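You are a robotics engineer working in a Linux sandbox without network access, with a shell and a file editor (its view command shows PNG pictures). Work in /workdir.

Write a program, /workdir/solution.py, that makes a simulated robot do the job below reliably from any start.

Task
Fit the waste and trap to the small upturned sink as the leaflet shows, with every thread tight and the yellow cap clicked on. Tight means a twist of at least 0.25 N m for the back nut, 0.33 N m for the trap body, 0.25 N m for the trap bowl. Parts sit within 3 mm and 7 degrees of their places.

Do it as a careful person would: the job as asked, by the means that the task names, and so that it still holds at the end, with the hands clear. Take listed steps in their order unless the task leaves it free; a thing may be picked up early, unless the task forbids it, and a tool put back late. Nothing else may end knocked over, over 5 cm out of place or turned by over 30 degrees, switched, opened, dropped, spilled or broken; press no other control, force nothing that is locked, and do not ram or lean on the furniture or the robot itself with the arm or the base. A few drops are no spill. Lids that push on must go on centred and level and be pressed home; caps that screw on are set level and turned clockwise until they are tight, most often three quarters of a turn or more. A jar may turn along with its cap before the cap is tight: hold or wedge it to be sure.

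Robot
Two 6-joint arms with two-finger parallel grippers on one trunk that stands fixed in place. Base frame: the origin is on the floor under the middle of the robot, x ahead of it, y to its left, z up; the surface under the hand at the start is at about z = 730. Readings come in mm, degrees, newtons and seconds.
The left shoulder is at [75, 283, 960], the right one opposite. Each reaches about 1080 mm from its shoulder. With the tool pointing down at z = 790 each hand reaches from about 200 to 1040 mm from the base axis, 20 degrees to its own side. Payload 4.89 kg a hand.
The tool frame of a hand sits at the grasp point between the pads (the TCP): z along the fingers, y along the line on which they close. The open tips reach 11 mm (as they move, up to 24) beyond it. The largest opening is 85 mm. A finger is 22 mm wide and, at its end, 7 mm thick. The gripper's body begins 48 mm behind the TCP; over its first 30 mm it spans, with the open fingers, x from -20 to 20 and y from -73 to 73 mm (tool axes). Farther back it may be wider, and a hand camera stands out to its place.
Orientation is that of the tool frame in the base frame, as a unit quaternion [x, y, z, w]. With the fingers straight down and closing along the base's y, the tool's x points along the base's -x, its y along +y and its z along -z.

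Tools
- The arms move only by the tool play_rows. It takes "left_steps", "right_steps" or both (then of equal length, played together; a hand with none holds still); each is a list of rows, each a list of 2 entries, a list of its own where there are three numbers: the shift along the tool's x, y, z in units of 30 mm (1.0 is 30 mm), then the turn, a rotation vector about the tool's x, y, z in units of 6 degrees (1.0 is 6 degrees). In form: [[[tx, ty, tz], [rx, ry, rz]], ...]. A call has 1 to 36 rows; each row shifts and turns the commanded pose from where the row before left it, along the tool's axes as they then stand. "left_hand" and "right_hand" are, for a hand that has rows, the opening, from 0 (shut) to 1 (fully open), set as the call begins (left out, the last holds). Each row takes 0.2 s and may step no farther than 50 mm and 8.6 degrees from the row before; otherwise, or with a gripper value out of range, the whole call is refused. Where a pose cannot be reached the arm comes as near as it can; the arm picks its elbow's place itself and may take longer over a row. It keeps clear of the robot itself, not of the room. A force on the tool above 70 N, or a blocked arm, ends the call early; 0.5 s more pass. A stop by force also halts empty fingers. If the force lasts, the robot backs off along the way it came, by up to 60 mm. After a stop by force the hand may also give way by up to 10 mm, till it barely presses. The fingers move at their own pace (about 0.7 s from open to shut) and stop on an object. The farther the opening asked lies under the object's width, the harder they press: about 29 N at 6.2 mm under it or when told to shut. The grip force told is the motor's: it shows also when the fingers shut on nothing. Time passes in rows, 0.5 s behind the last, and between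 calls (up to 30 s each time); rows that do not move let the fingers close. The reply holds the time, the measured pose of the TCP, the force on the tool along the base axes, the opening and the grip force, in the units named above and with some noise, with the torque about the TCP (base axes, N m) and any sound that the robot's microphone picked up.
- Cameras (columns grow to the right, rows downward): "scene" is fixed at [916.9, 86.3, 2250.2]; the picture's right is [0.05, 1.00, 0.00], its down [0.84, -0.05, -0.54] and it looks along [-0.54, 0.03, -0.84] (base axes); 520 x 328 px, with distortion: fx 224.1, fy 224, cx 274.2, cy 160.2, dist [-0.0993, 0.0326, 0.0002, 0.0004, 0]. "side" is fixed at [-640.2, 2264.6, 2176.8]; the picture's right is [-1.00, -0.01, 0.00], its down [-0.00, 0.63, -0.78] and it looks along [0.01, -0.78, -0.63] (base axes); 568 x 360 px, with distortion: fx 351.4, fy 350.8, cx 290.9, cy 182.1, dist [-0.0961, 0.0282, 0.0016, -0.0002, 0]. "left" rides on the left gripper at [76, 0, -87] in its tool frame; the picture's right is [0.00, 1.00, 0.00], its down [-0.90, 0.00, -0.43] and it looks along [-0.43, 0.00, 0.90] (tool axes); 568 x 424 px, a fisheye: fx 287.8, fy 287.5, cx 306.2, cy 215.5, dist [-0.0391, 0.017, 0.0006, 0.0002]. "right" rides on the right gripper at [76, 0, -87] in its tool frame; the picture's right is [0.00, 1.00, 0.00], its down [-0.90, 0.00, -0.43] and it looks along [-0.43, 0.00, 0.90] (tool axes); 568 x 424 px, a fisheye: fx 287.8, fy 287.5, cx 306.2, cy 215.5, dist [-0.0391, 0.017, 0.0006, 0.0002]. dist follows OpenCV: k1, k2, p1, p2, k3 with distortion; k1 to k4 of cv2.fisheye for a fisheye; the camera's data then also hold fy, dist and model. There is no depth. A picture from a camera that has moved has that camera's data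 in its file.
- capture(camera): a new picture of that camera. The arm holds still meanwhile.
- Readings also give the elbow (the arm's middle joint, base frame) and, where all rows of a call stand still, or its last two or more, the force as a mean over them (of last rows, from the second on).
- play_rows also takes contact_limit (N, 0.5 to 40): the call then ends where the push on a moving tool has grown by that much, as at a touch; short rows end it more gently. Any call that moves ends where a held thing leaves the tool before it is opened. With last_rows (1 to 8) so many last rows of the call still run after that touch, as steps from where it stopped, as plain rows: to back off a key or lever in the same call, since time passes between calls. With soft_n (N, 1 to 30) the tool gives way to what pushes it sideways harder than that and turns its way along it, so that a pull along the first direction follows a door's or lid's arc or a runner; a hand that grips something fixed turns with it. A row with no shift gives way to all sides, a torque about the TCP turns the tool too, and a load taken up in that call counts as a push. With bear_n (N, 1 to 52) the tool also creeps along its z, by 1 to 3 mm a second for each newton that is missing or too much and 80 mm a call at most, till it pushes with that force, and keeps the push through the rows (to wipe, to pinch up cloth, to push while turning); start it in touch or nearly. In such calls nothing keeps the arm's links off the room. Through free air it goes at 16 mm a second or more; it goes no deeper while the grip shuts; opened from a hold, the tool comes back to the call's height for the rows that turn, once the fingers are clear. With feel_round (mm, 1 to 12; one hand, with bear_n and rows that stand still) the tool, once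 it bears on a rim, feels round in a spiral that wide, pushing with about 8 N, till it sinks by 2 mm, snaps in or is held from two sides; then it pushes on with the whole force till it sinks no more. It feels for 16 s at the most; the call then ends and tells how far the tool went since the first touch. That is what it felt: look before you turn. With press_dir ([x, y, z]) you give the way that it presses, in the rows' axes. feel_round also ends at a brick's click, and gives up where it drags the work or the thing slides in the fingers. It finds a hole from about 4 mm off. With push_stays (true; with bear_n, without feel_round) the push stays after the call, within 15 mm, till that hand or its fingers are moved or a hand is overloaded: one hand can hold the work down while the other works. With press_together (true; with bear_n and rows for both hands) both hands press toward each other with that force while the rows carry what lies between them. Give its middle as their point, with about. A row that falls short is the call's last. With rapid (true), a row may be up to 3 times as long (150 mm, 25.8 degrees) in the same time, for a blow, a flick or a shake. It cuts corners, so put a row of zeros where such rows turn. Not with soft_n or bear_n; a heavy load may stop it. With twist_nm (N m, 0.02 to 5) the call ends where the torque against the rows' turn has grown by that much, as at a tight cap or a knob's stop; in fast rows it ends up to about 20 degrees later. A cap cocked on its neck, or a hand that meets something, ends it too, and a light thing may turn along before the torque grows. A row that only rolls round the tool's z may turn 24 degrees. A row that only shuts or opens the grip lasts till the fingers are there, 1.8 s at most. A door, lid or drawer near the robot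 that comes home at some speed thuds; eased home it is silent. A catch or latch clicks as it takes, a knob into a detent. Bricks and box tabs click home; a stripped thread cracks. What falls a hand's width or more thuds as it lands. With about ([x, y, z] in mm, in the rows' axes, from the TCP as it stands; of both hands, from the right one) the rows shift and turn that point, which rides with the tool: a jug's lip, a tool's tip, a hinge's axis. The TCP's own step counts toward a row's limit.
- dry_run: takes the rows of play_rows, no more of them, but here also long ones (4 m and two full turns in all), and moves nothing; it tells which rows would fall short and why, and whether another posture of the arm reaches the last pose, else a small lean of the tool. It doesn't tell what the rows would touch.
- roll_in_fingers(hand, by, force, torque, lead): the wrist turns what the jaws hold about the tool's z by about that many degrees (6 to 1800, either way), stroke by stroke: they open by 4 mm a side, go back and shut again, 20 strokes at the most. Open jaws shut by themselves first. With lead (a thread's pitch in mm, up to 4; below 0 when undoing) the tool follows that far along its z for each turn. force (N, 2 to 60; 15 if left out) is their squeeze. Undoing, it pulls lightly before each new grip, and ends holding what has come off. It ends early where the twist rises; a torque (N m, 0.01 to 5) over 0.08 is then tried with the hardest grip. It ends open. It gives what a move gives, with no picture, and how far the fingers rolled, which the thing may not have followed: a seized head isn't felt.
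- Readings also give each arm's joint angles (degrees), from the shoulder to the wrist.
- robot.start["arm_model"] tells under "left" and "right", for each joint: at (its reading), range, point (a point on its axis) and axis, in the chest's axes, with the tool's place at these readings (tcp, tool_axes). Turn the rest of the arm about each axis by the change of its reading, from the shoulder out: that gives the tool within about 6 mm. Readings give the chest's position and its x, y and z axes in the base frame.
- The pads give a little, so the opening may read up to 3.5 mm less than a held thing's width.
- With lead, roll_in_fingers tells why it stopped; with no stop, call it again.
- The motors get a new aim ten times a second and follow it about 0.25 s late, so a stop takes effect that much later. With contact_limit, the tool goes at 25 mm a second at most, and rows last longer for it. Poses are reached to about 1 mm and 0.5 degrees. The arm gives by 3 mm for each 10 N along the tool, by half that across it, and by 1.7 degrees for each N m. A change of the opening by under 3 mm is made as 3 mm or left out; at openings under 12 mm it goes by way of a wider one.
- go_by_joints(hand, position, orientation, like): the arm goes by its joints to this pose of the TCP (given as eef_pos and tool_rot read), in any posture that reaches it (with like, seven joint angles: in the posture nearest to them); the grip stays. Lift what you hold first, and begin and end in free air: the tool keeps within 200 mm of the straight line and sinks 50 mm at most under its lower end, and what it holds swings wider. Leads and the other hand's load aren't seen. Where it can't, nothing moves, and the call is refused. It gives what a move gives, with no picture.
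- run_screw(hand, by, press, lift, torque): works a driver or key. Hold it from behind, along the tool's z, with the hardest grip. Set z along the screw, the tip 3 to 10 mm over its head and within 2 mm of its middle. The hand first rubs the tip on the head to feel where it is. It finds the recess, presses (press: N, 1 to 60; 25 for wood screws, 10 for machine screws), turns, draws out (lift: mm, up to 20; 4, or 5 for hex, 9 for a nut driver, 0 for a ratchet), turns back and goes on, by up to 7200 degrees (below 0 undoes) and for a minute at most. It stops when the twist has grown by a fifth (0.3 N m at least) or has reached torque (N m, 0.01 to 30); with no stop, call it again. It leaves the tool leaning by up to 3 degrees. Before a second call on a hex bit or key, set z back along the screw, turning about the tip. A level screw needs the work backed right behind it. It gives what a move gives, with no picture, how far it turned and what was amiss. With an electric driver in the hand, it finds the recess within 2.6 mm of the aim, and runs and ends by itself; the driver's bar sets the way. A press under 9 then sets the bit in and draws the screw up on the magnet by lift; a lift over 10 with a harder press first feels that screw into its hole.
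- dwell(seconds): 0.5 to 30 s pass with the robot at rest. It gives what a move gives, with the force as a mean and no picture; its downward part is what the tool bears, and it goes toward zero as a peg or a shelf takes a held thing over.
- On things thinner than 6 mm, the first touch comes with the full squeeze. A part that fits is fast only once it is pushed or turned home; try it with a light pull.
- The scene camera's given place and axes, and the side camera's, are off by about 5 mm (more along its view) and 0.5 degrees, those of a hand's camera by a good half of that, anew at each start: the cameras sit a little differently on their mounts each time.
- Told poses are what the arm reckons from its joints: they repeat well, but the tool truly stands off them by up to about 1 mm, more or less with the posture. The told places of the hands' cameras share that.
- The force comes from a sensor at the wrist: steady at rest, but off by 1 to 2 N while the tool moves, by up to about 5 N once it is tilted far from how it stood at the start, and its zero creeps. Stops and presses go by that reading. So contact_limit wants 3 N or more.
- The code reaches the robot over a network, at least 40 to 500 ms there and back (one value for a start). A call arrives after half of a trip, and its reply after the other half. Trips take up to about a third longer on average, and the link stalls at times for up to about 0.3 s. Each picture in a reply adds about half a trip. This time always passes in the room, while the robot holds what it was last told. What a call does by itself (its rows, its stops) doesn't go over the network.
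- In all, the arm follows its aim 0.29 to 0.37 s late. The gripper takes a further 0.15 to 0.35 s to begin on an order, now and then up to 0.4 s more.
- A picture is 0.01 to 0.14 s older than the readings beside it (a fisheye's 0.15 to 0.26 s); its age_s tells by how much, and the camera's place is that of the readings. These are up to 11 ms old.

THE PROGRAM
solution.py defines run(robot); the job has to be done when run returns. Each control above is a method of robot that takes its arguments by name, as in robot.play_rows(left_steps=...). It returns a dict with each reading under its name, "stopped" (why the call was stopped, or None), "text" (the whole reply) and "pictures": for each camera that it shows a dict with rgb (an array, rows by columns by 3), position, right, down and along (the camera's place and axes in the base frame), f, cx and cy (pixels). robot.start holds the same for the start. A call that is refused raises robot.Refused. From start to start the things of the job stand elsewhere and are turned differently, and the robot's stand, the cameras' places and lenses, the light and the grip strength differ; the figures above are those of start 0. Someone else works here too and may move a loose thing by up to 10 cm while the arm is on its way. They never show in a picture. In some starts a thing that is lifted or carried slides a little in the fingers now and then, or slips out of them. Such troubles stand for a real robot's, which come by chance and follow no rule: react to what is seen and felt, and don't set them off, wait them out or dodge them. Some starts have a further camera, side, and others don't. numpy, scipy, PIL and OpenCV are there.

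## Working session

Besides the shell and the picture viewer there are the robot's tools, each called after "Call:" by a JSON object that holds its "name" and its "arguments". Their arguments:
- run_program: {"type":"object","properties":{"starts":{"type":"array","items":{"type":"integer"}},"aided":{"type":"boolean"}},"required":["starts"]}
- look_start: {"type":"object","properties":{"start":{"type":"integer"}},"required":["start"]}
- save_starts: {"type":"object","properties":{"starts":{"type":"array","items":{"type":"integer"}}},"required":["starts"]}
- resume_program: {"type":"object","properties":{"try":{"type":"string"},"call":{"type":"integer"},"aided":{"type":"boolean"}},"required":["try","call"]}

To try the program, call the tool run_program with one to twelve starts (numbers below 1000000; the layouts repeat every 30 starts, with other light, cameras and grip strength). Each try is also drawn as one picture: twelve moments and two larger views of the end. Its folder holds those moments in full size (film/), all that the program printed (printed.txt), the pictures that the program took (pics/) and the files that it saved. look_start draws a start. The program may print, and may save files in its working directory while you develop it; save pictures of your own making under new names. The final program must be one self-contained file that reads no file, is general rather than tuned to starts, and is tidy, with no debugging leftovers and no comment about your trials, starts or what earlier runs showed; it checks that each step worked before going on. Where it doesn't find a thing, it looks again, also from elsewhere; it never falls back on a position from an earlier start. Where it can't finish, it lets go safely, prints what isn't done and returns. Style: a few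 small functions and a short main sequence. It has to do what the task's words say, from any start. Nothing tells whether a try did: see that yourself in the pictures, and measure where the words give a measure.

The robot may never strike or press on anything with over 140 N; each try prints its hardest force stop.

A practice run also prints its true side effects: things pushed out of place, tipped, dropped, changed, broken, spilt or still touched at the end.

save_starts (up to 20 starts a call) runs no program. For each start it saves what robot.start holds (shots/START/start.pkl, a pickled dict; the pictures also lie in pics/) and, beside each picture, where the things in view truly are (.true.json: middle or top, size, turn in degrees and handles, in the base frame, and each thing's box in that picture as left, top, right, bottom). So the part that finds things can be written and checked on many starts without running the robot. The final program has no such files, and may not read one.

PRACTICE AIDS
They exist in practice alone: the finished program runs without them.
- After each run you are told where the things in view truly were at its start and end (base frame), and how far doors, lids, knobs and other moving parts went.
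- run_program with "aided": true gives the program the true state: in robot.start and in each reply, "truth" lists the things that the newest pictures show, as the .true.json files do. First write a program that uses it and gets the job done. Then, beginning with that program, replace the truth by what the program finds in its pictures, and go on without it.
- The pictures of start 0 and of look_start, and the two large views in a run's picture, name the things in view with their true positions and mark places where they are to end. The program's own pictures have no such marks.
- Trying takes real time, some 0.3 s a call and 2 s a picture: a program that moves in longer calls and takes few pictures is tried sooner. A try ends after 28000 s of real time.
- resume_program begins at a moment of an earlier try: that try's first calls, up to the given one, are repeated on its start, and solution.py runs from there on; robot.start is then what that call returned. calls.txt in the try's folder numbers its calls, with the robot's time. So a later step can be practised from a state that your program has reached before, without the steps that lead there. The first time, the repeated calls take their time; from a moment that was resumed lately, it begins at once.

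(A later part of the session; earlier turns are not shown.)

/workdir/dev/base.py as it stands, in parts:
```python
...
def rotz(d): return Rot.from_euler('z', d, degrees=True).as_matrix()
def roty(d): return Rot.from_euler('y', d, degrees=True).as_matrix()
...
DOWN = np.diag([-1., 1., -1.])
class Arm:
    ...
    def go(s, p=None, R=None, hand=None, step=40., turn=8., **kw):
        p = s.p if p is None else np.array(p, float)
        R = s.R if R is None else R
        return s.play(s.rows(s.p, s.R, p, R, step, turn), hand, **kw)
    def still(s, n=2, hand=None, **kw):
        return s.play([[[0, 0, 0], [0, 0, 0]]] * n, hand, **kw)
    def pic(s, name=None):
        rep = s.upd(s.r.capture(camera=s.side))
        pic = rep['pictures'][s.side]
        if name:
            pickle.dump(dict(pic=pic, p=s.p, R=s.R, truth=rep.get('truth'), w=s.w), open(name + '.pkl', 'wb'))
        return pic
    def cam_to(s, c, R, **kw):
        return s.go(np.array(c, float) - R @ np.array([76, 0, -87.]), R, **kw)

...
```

View /workdir/pics/m0.png

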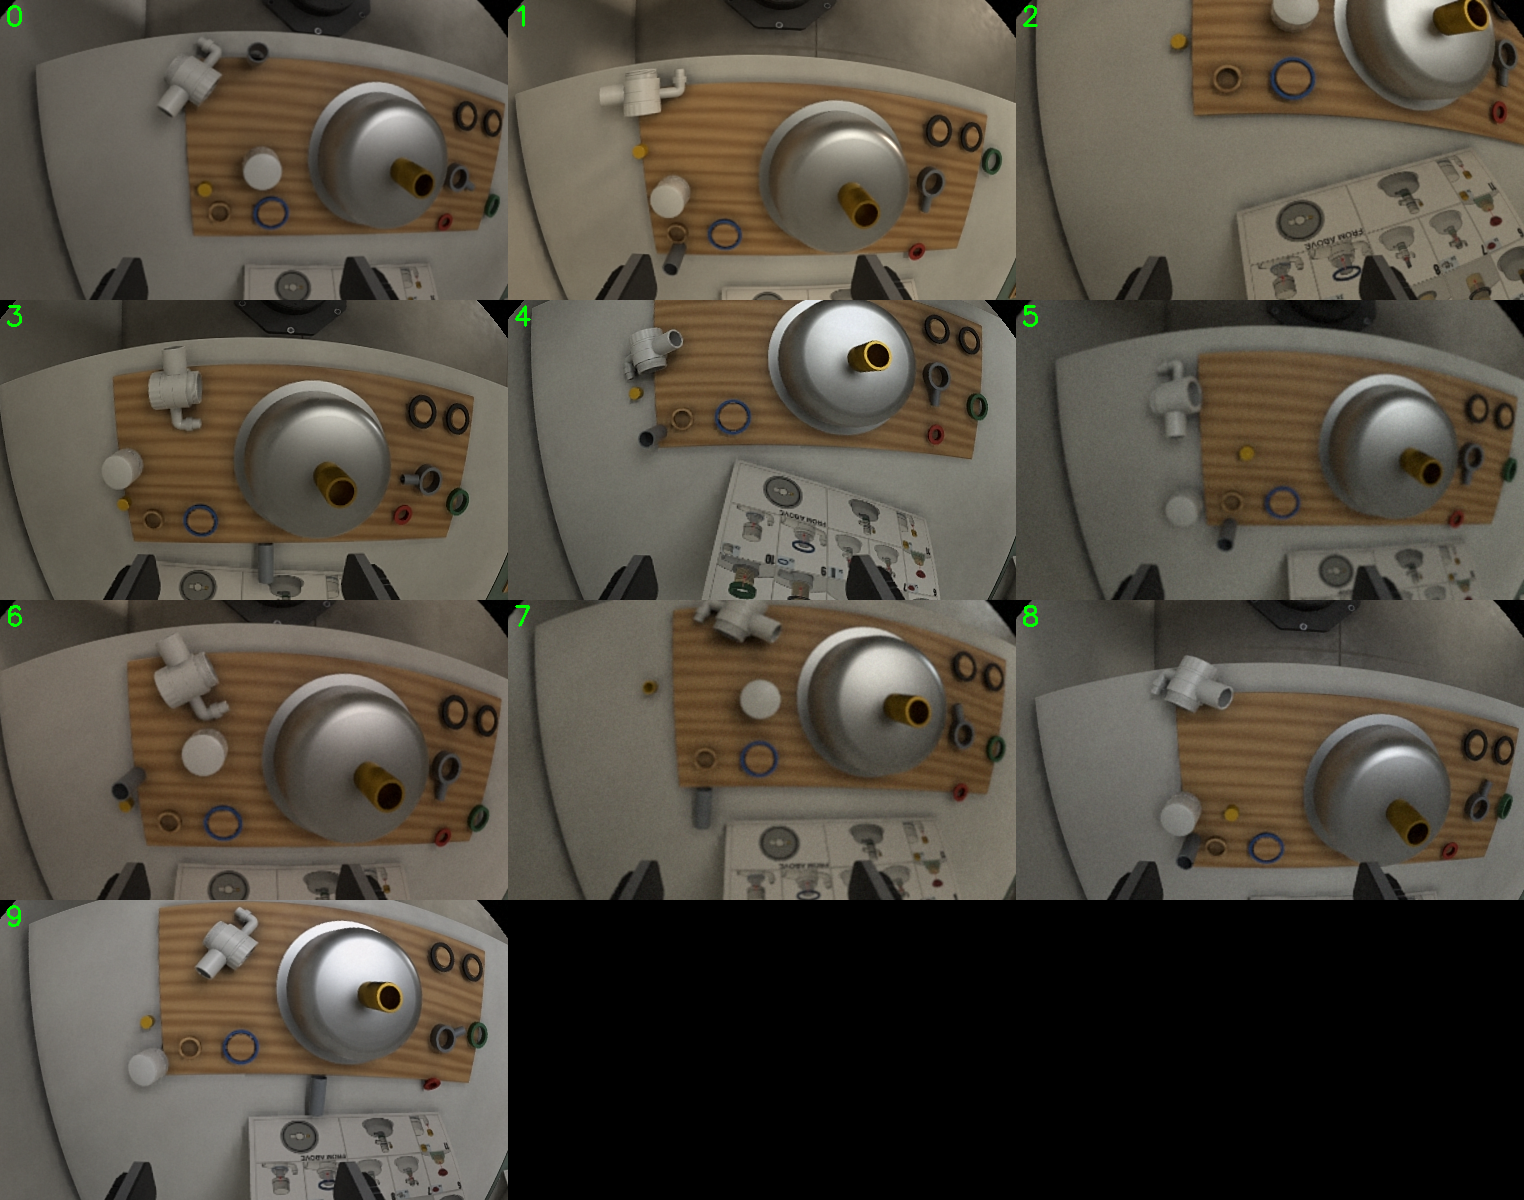

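View /workdir/pics/m1.png

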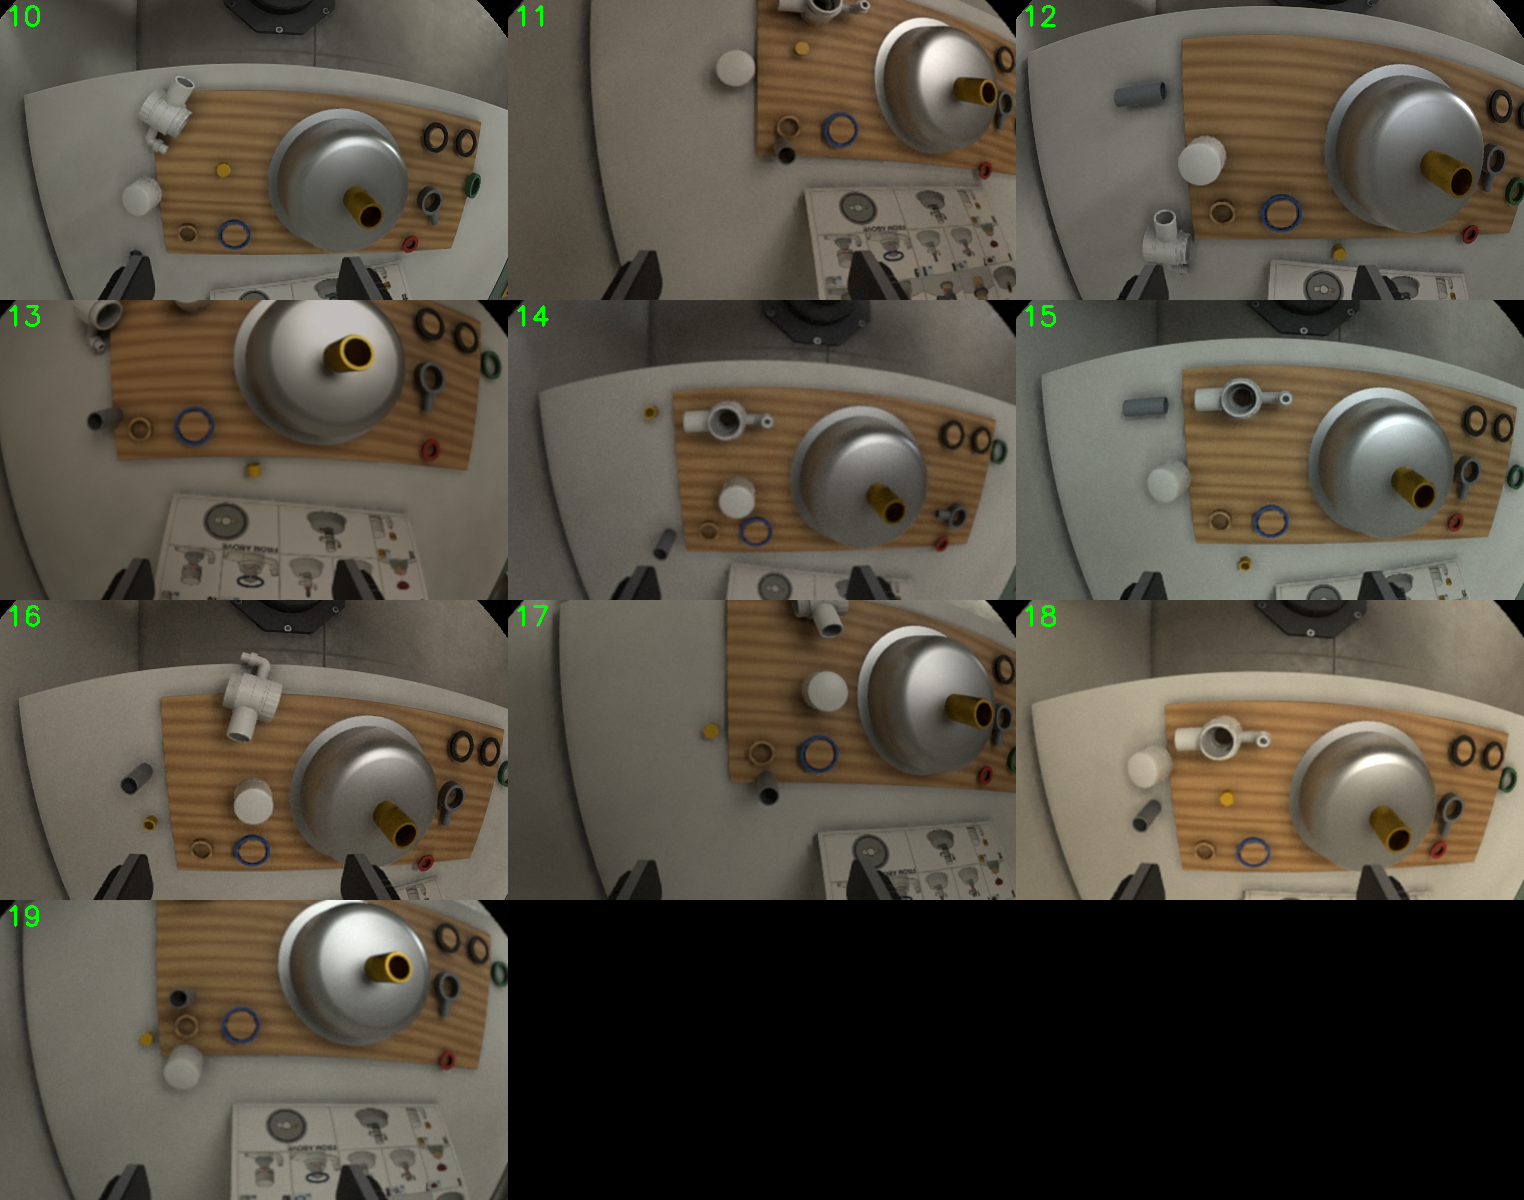

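View /workdir/pics/m2.png

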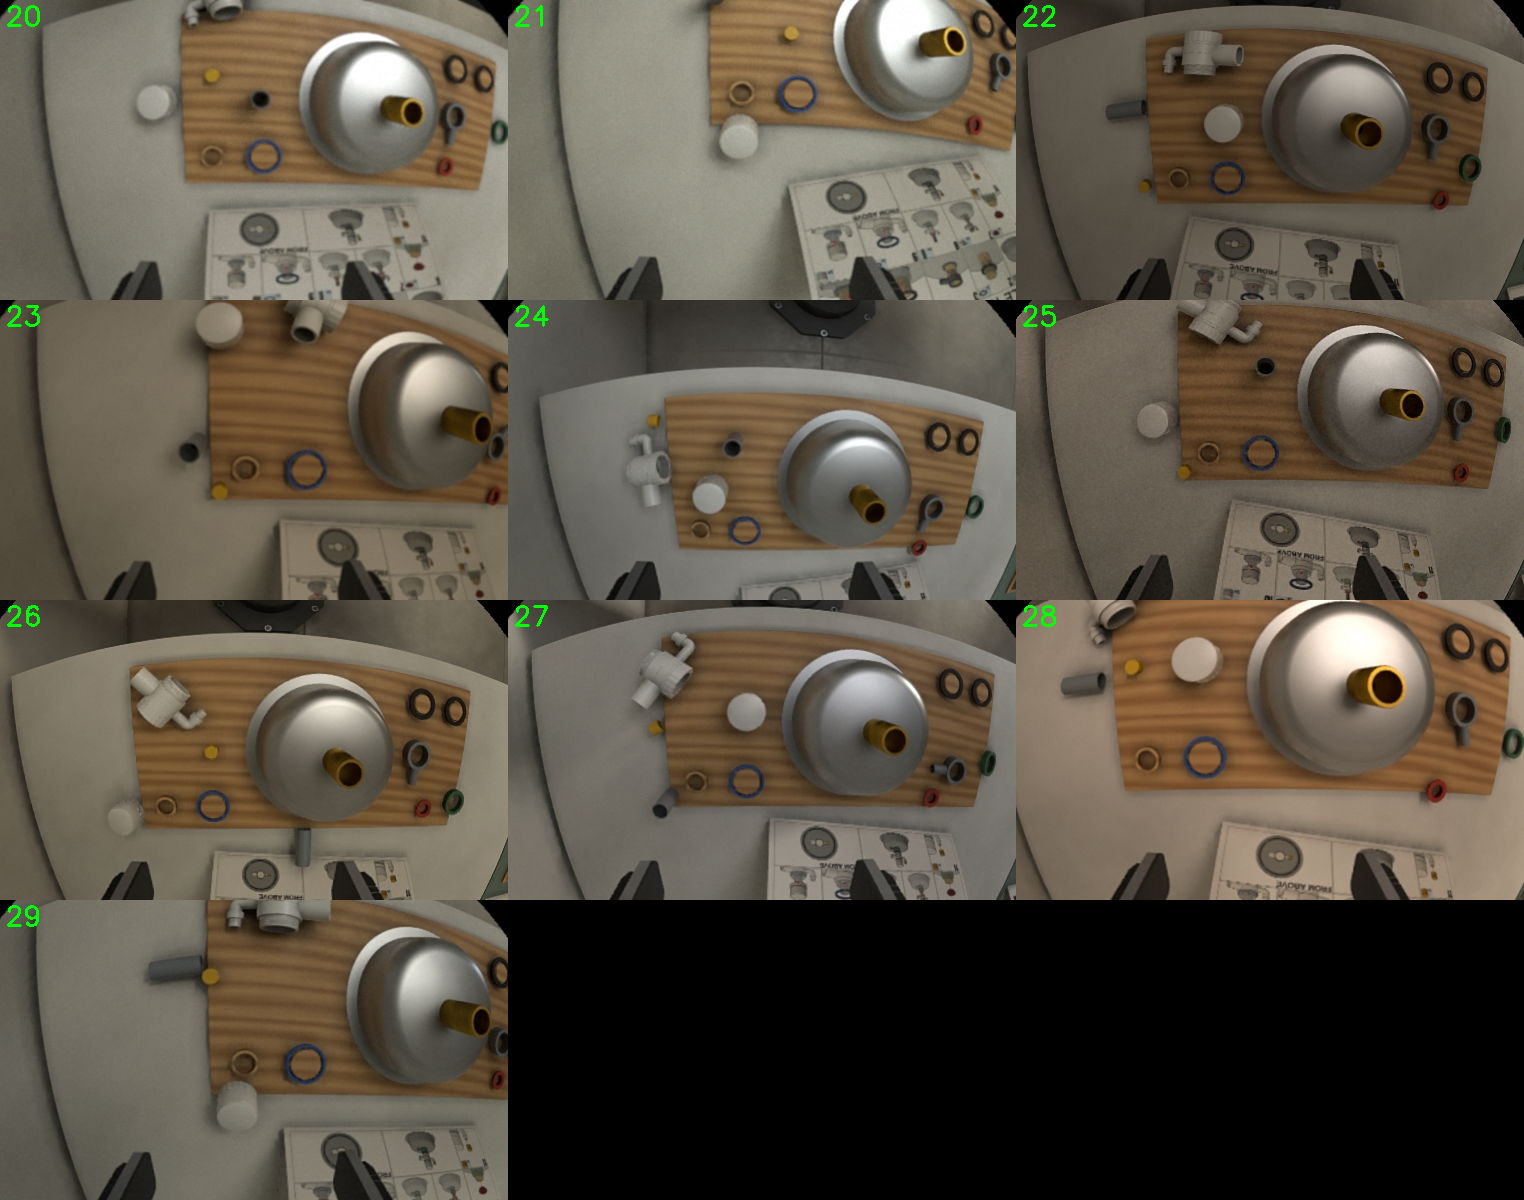

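```bash
cd /workdir; cat > dev/e2.py <<'E'
CAM = np.array([-0.43, 0, 0.9]); CAM /= np.linalg.norm(CAM)
def run(robot):
    st = dict(robot.start)
    L, R = Arm(robot, 'left', st), Arm(robot, 'right', st)
    T = {t['name']: t for t in st['truth']}
    def view(A, name, c, dist, tilt, yaw=0):
        Rt = rotz(yaw) @ roty(25.5 - tilt) @ DOWN
        A.cam_to(np.array(c) - Rt @ CAM * dist, Rt); A.still(2); A.pic(name)
    L.go([500, 450, 1100])
    # leaflet
    R.go([560, -150, 1100], roty(-38) @ DOWN)
    for r, (h, tilt) in enumerate([(215, 63), (140, 63), (55, 35)]):
        for k, dy in enumerate([-165, -83, 0, 83, 165][::(1 if r % 2 == 0 else -1)]):
            c = np.array([697 + h * 0.455 + dy * -0.035, -24 + dy, 730 + h * 0.89])
            view(R, f'leaf{r}_{dy}', c, 155 if r < 2 else 190, tilt)
    R.go([500, -100, 1050]); R.go([480, -300, 1000], DOWN)
    for n in ['trap body', 'trap bowl', 'blanking cap', 'trap seal']:
        c = T[n]['centre']
        for tilt, yaw in [(0, 0), (50, 0), (50, 60)]:
            R.go(R.p + [0, 0, 60]); view(R, f'{n}_{tilt}_{yaw}', c, 190, tilt, yaw)
    R.go([450, -400, 1050], DOWN)
    for n in ['rubber washer', 'overflow collar', 'tail seal', 'back nut']:
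        c = T[n]['centre']
        for tilt, yaw in [(0, 0), (50, -20), (55, -70)]:
            L.go(L.p + [0, 0, 60]); view(L, f'{n}_{tilt}_{yaw}', c, 175, tilt, yaw)
    L.go(L.p + [0, 0, 200])
    c = np.array(T['small upturned sink']['centre']) + [0, 0, 45]
    for tilt, yaw in [(0, -70), (50, -70), (80, -70)]:
        view(L, f'tail_{tilt}_{yaw}', c, 190, tilt, yaw)
E
cat dev/base.py dev/e2.py > solution.py
```

```text
(no output)
```

Call:
{"name": "run_program", "arguments": {"starts": [9], "aided": true}}

```text
start 9: the program ran to its end; ended at 175 s after 156 calls; force stops 0; side effects: none; picture: runs/005_start9/film.png
truly, at the start (base frame, mm): rubber washer middle [370.0, 120.0, 751.0], turned -90.0 degrees; overflow collar middle [522.0, 153.0, 751.0], turned 114.0 degrees; rubber washer middle [370.0, 205.0, 751.0], turned -90.0 degrees; tail seal middle [625.0, 136.0, 743.0], turned 104.0 degrees; dip tube middle [658.0, -113.0, 744.0], turned -90.0 degrees; trap seal middle [570.0, -250.0, 751.0], turned -90.0 degrees; back nut middle [508.0, 245.0, 747.0], turned -91.0 degrees; trap body middle [399.0, -264.0, 767.0], turned -38.0 degrees; trap bowl middle [597.0, -408.0, 759.0], turned 137.0 degrees; blanking cap middle [522.0, -409.0, 739.0], turned -78.0 degrees; small upturned sink middle [470.0, -65.0, 811.0], turned -90.0 degrees; wooden parts board middle [470.0, -65.0, 742.0], turned -90.0 degrees; waste leaflet middle [794.0, -24.0, 863.0], turned -88.0 degrees
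truly, at the end (base frame, mm): rubber washer middle [370.0, 120.0, 751.0], turned -90.0 degrees; overflow collar middle [522.0, 153.0, 751.0], turned 114.0 degrees; rubber washer middle [370.0, 205.0, 751.0], turned -90.0 degrees; tail seal middle [625.0, 136.0, 743.0], turned 104.0 degrees; dip tube middle [658.0, -113.0, 744.0], turned -90.0 degrees; trap seal middle [570.0, -250.0, 751.0], turned -90.0 degrees; back nut middle [508.0, 245.0, 747.0], turned -91.0 degrees; trap body middle [399.0, -264.0, 767.0], turned -38.0 degrees; trap bowl middle [597.0, -408.0, 759.0], turned 137.0 degrees; blanking cap middle [522.0, -409.0, 739.0], turned -78.0 degrees; small upturned sink middle [470.0, -65.0, 811.0], turned -90.0 degrees; wooden parts board middle [470.0, -65.0, 742.0], turned -90.0 degrees; waste leaflet middle [794.0, -24.0, 863.0], turned -88.0 degrees
```

```bash
cd /workdir; cat > dev/geo.py <<'E'
import numpy as np, cv2, pickle
def project(pic, P):
    P=np.asarray(P,float); d=P-np.asarray(pic['position'])
    x,y,z=d@np.asarray(pic['right']),d@np.asarray(pic['down']),d@np.asarray(pic['along'])
    k=pic['dist']
    if pic['model']=='fisheye':
        r=np.hypot(x,y)+1e-9; th=np.arctan2(r,z); t2=th*th
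        s=th*(1+t2*(k[0]+t2*(k[1]+t2*(k[2]+t2*k[3]))))/r
        return np.stack([pic['cx']+pic['f']*x*s,pic['cy']+pic['fy']*y*s],-1)
    x,y=x/z,y/z; r2=x*x+y*y; s=1+r2*(k[0]+r2*(k[1]+r2*k[4]))
    return np.stack([pic['cx']+pic['f']*(x*s+2*k[2]*x*y+k[3]*(r2+2*x*x)),pic['cy']+pic['fy']*(y*s+k[2]*(r2+2*y*y)+2*k[3]*x*y)],-1)
def plane(pic,c,u,v,hw,hh,res):
    a=np.arange(-hw,hw,res); b=np.arange(-hh,hh,res)
    P=np.asarray(c,float)+a[None,:,None]*np.asarray(u,float)+b[:,None,None]*np.asarray(v,float)
    uv=project(pic,P).astype(np.float32)
    return cv2.remap(pic['rgb'],uv[...,0],uv[...,1],cv2.INTER_CUBIC)
def facing(pic,c,hw,hh,res,flip=True):
    n=np.asarray(c,float)-pic['position']; n/=np.linalg.norm(n)
    u=np.asarray(pic['right'])-n*(n@pic['right']); u/=np.linalg.norm(u); v=np.cross(n,u)
    s=-1 if flip else 1
    return plane(pic,c,s*u,s*v,hw,hh,res)
def bright(im,p=99.5):
    return np.clip(im.astype(float)*240/np.percentile(im,p),0,255).astype(np.uint8)
def grid(ims,n):
    ims=list(ims)
    while len(ims)%n: ims.append(np.zeros_like(ims[0]))
    return np.vstack([np.hstack(ims[i:i+n]) for i in range(0,len(ims),n)])
def save(name,im): cv2.imwrite('/workdir/pics/'+name+'.png',np.ascontiguousarray(im[...,::-1]))
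def load(f): return pickle.load(open(f,'rb'))
E
python3 - <<'E'
import sys; sys.path.insert(0,'dev')
from geo import *
d='runs/005_start9/'
for r in range(3):
    ims=[]
    for dy in [165,83,0,-83,-165]:
        pic=load(d+f'leaf{r}_{dy}.pkl')['pic']
        h=[215,140,55][r]
        c=np.array([697 + h * 0.455 + dy * -0.035, -24 + dy, 730 + h * 0.89])
        ims.append(bright(plane(pic,c,[0.035,-1,0],[-0.455,0,-0.89],50,52,0.2)))
    save(f'lr{r}',grid(ims,3))
E
```

```text
(no output)
```

View /workdir/pics/lr0.png

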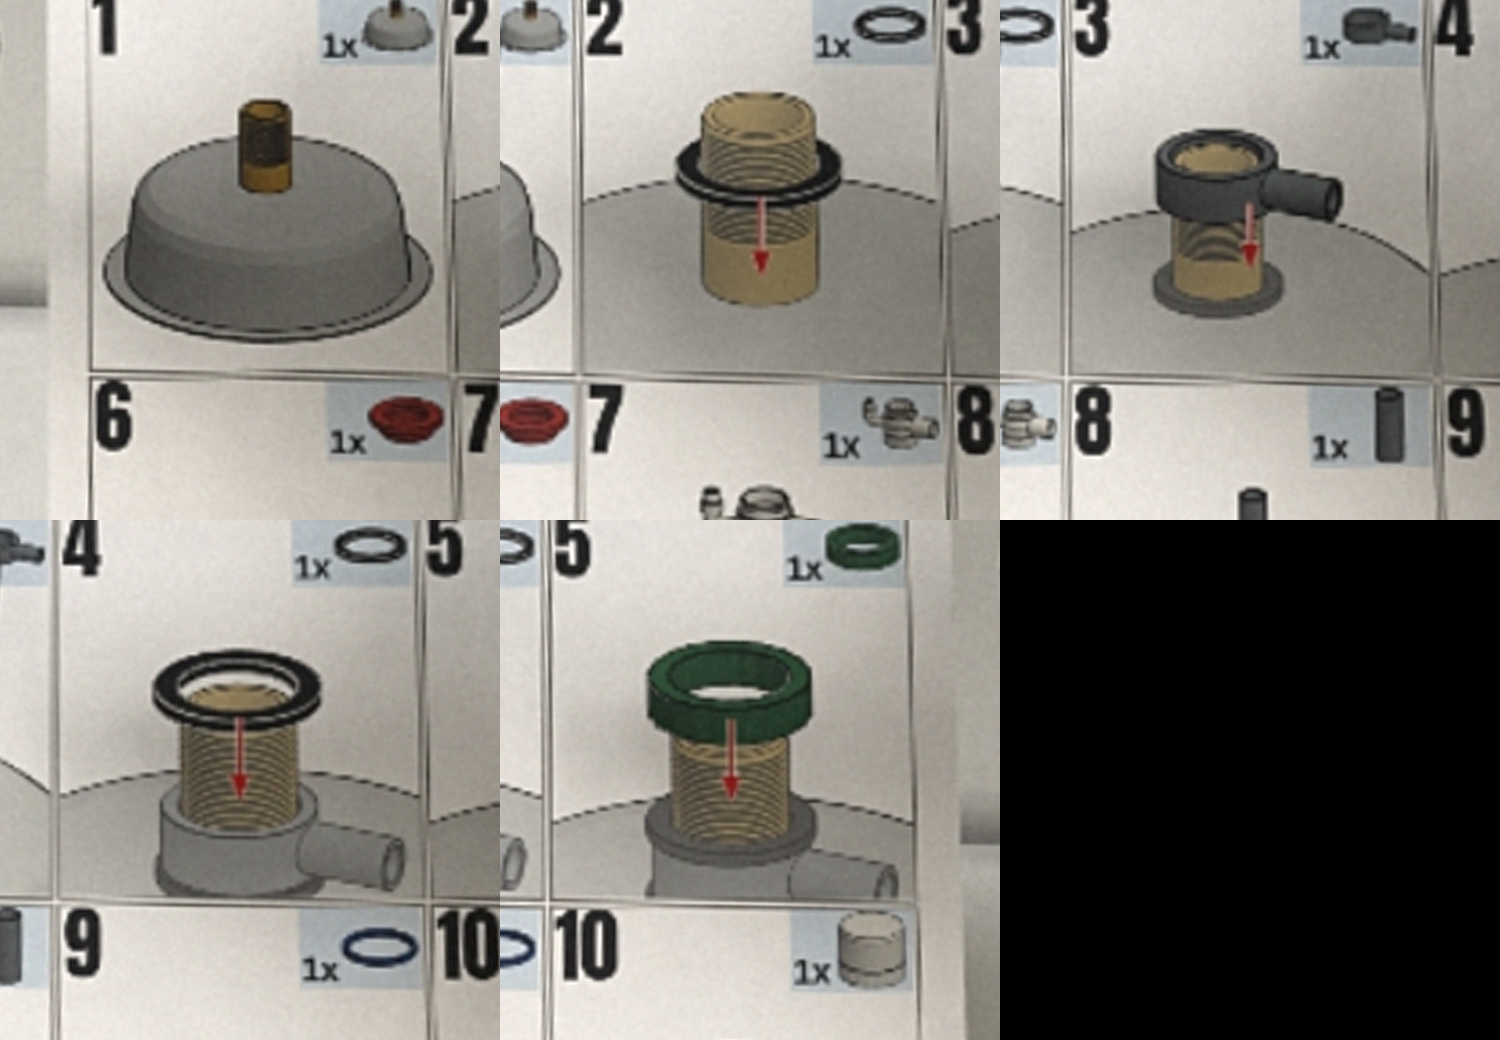

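View /workdir/pics/lr1.png

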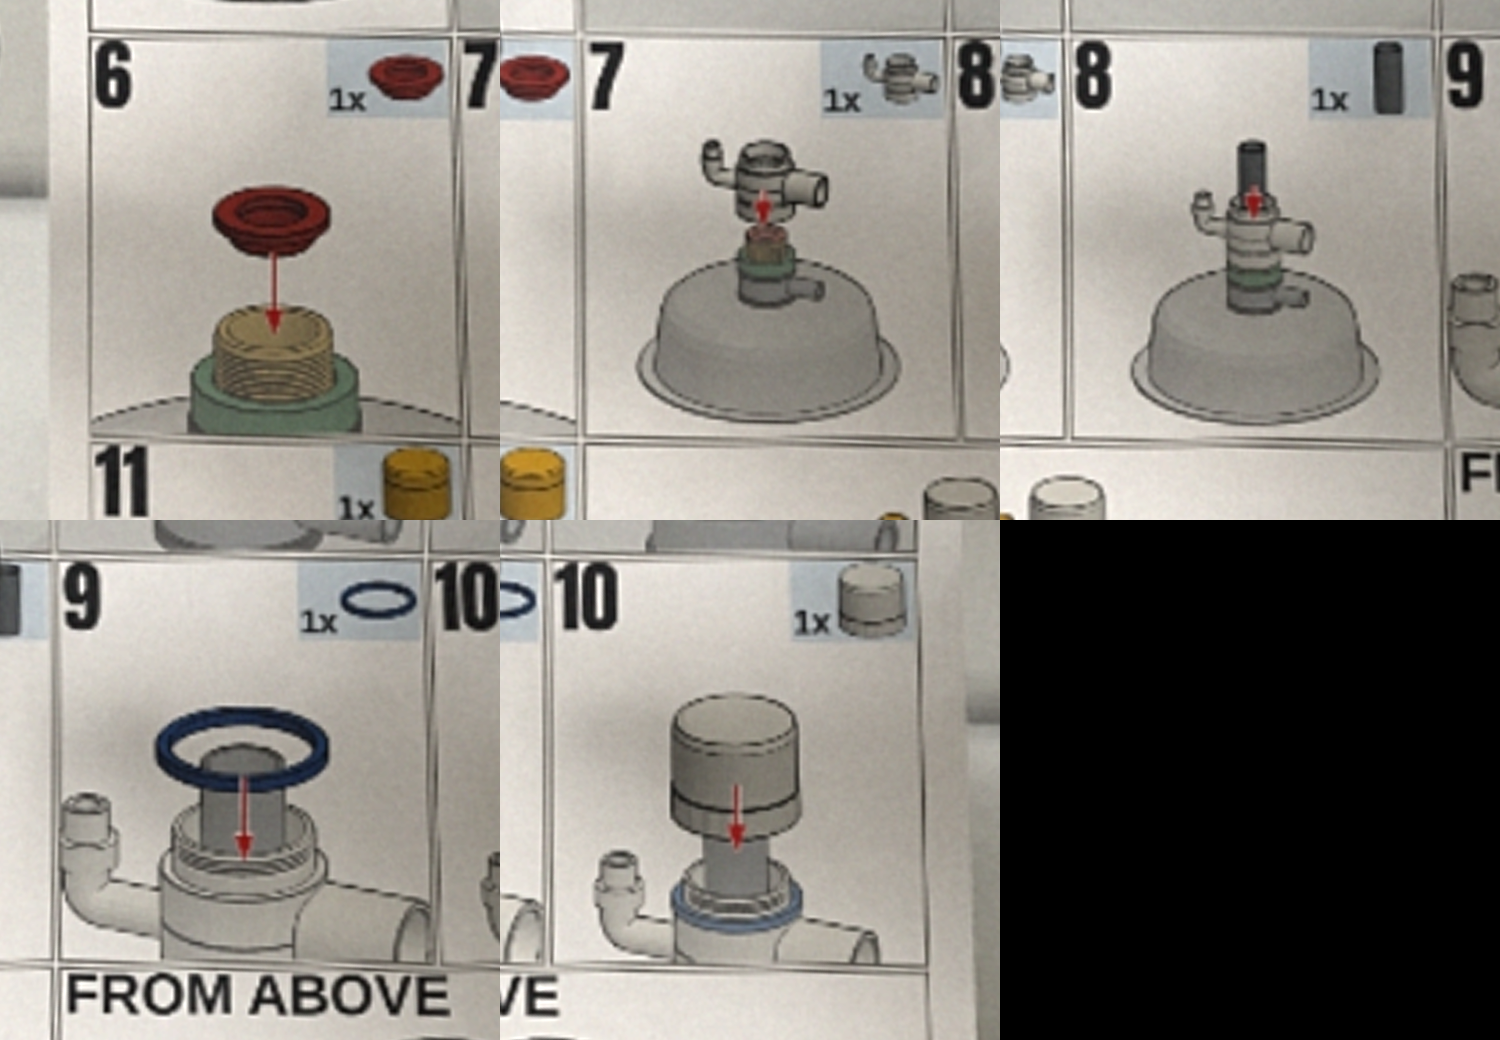

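View /workdir/pics/lr2.png

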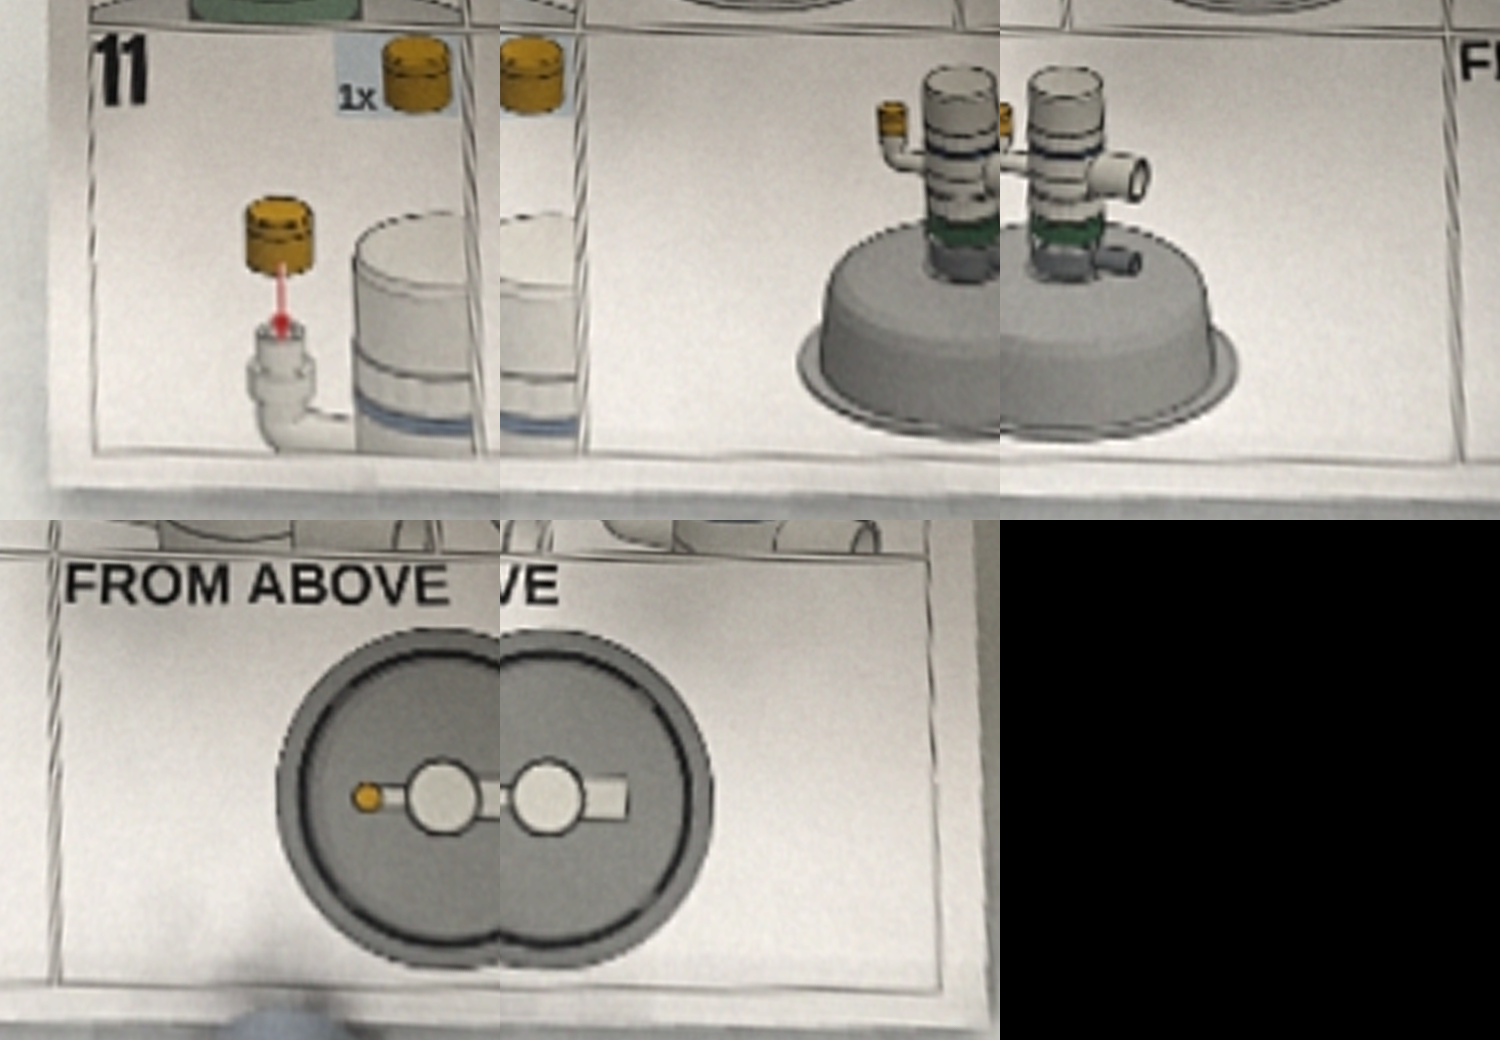

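```bash
cd /workdir; python3 - <<'E'
import sys,glob; sys.path.insert(0,'dev')
from geo import *
d='runs/005_start9/'
def row(n,views,hw,tn=None,off=0):
    ims=[]
    for t,y in views:
        D=load(d+f'{n}_{t}_{y}.pkl'); pic=D['pic']
        c=pic['position']+pic['along']*(190 if (n in['trap body', 'trap bowl', 'blanking cap', 'trap seal','tail']) else 175)
        ims.append(bright(facing(pic,c,hw,hw,hw/250)))
    return ims
V=[(0,0),(50,0),(50,60)]; W=[(0, 0), (50, -20), (55, -70)]
save('p0',grid(row('trap body',V,80)+row('trap bowl',V,50),3))
save('p1',grid(row('blanking cap',V,25)+row('trap seal',V,50),3))
save('p2',grid(row('rubber washer',W,50)+row('overflow collar',W,50),3))
save('p3',grid(row('tail seal',W,40)+row('back nut',W,40)+row('tail',[(0, -70), (50, -70), (80, -70)],50),3))
E
```

```text
(no output)
```

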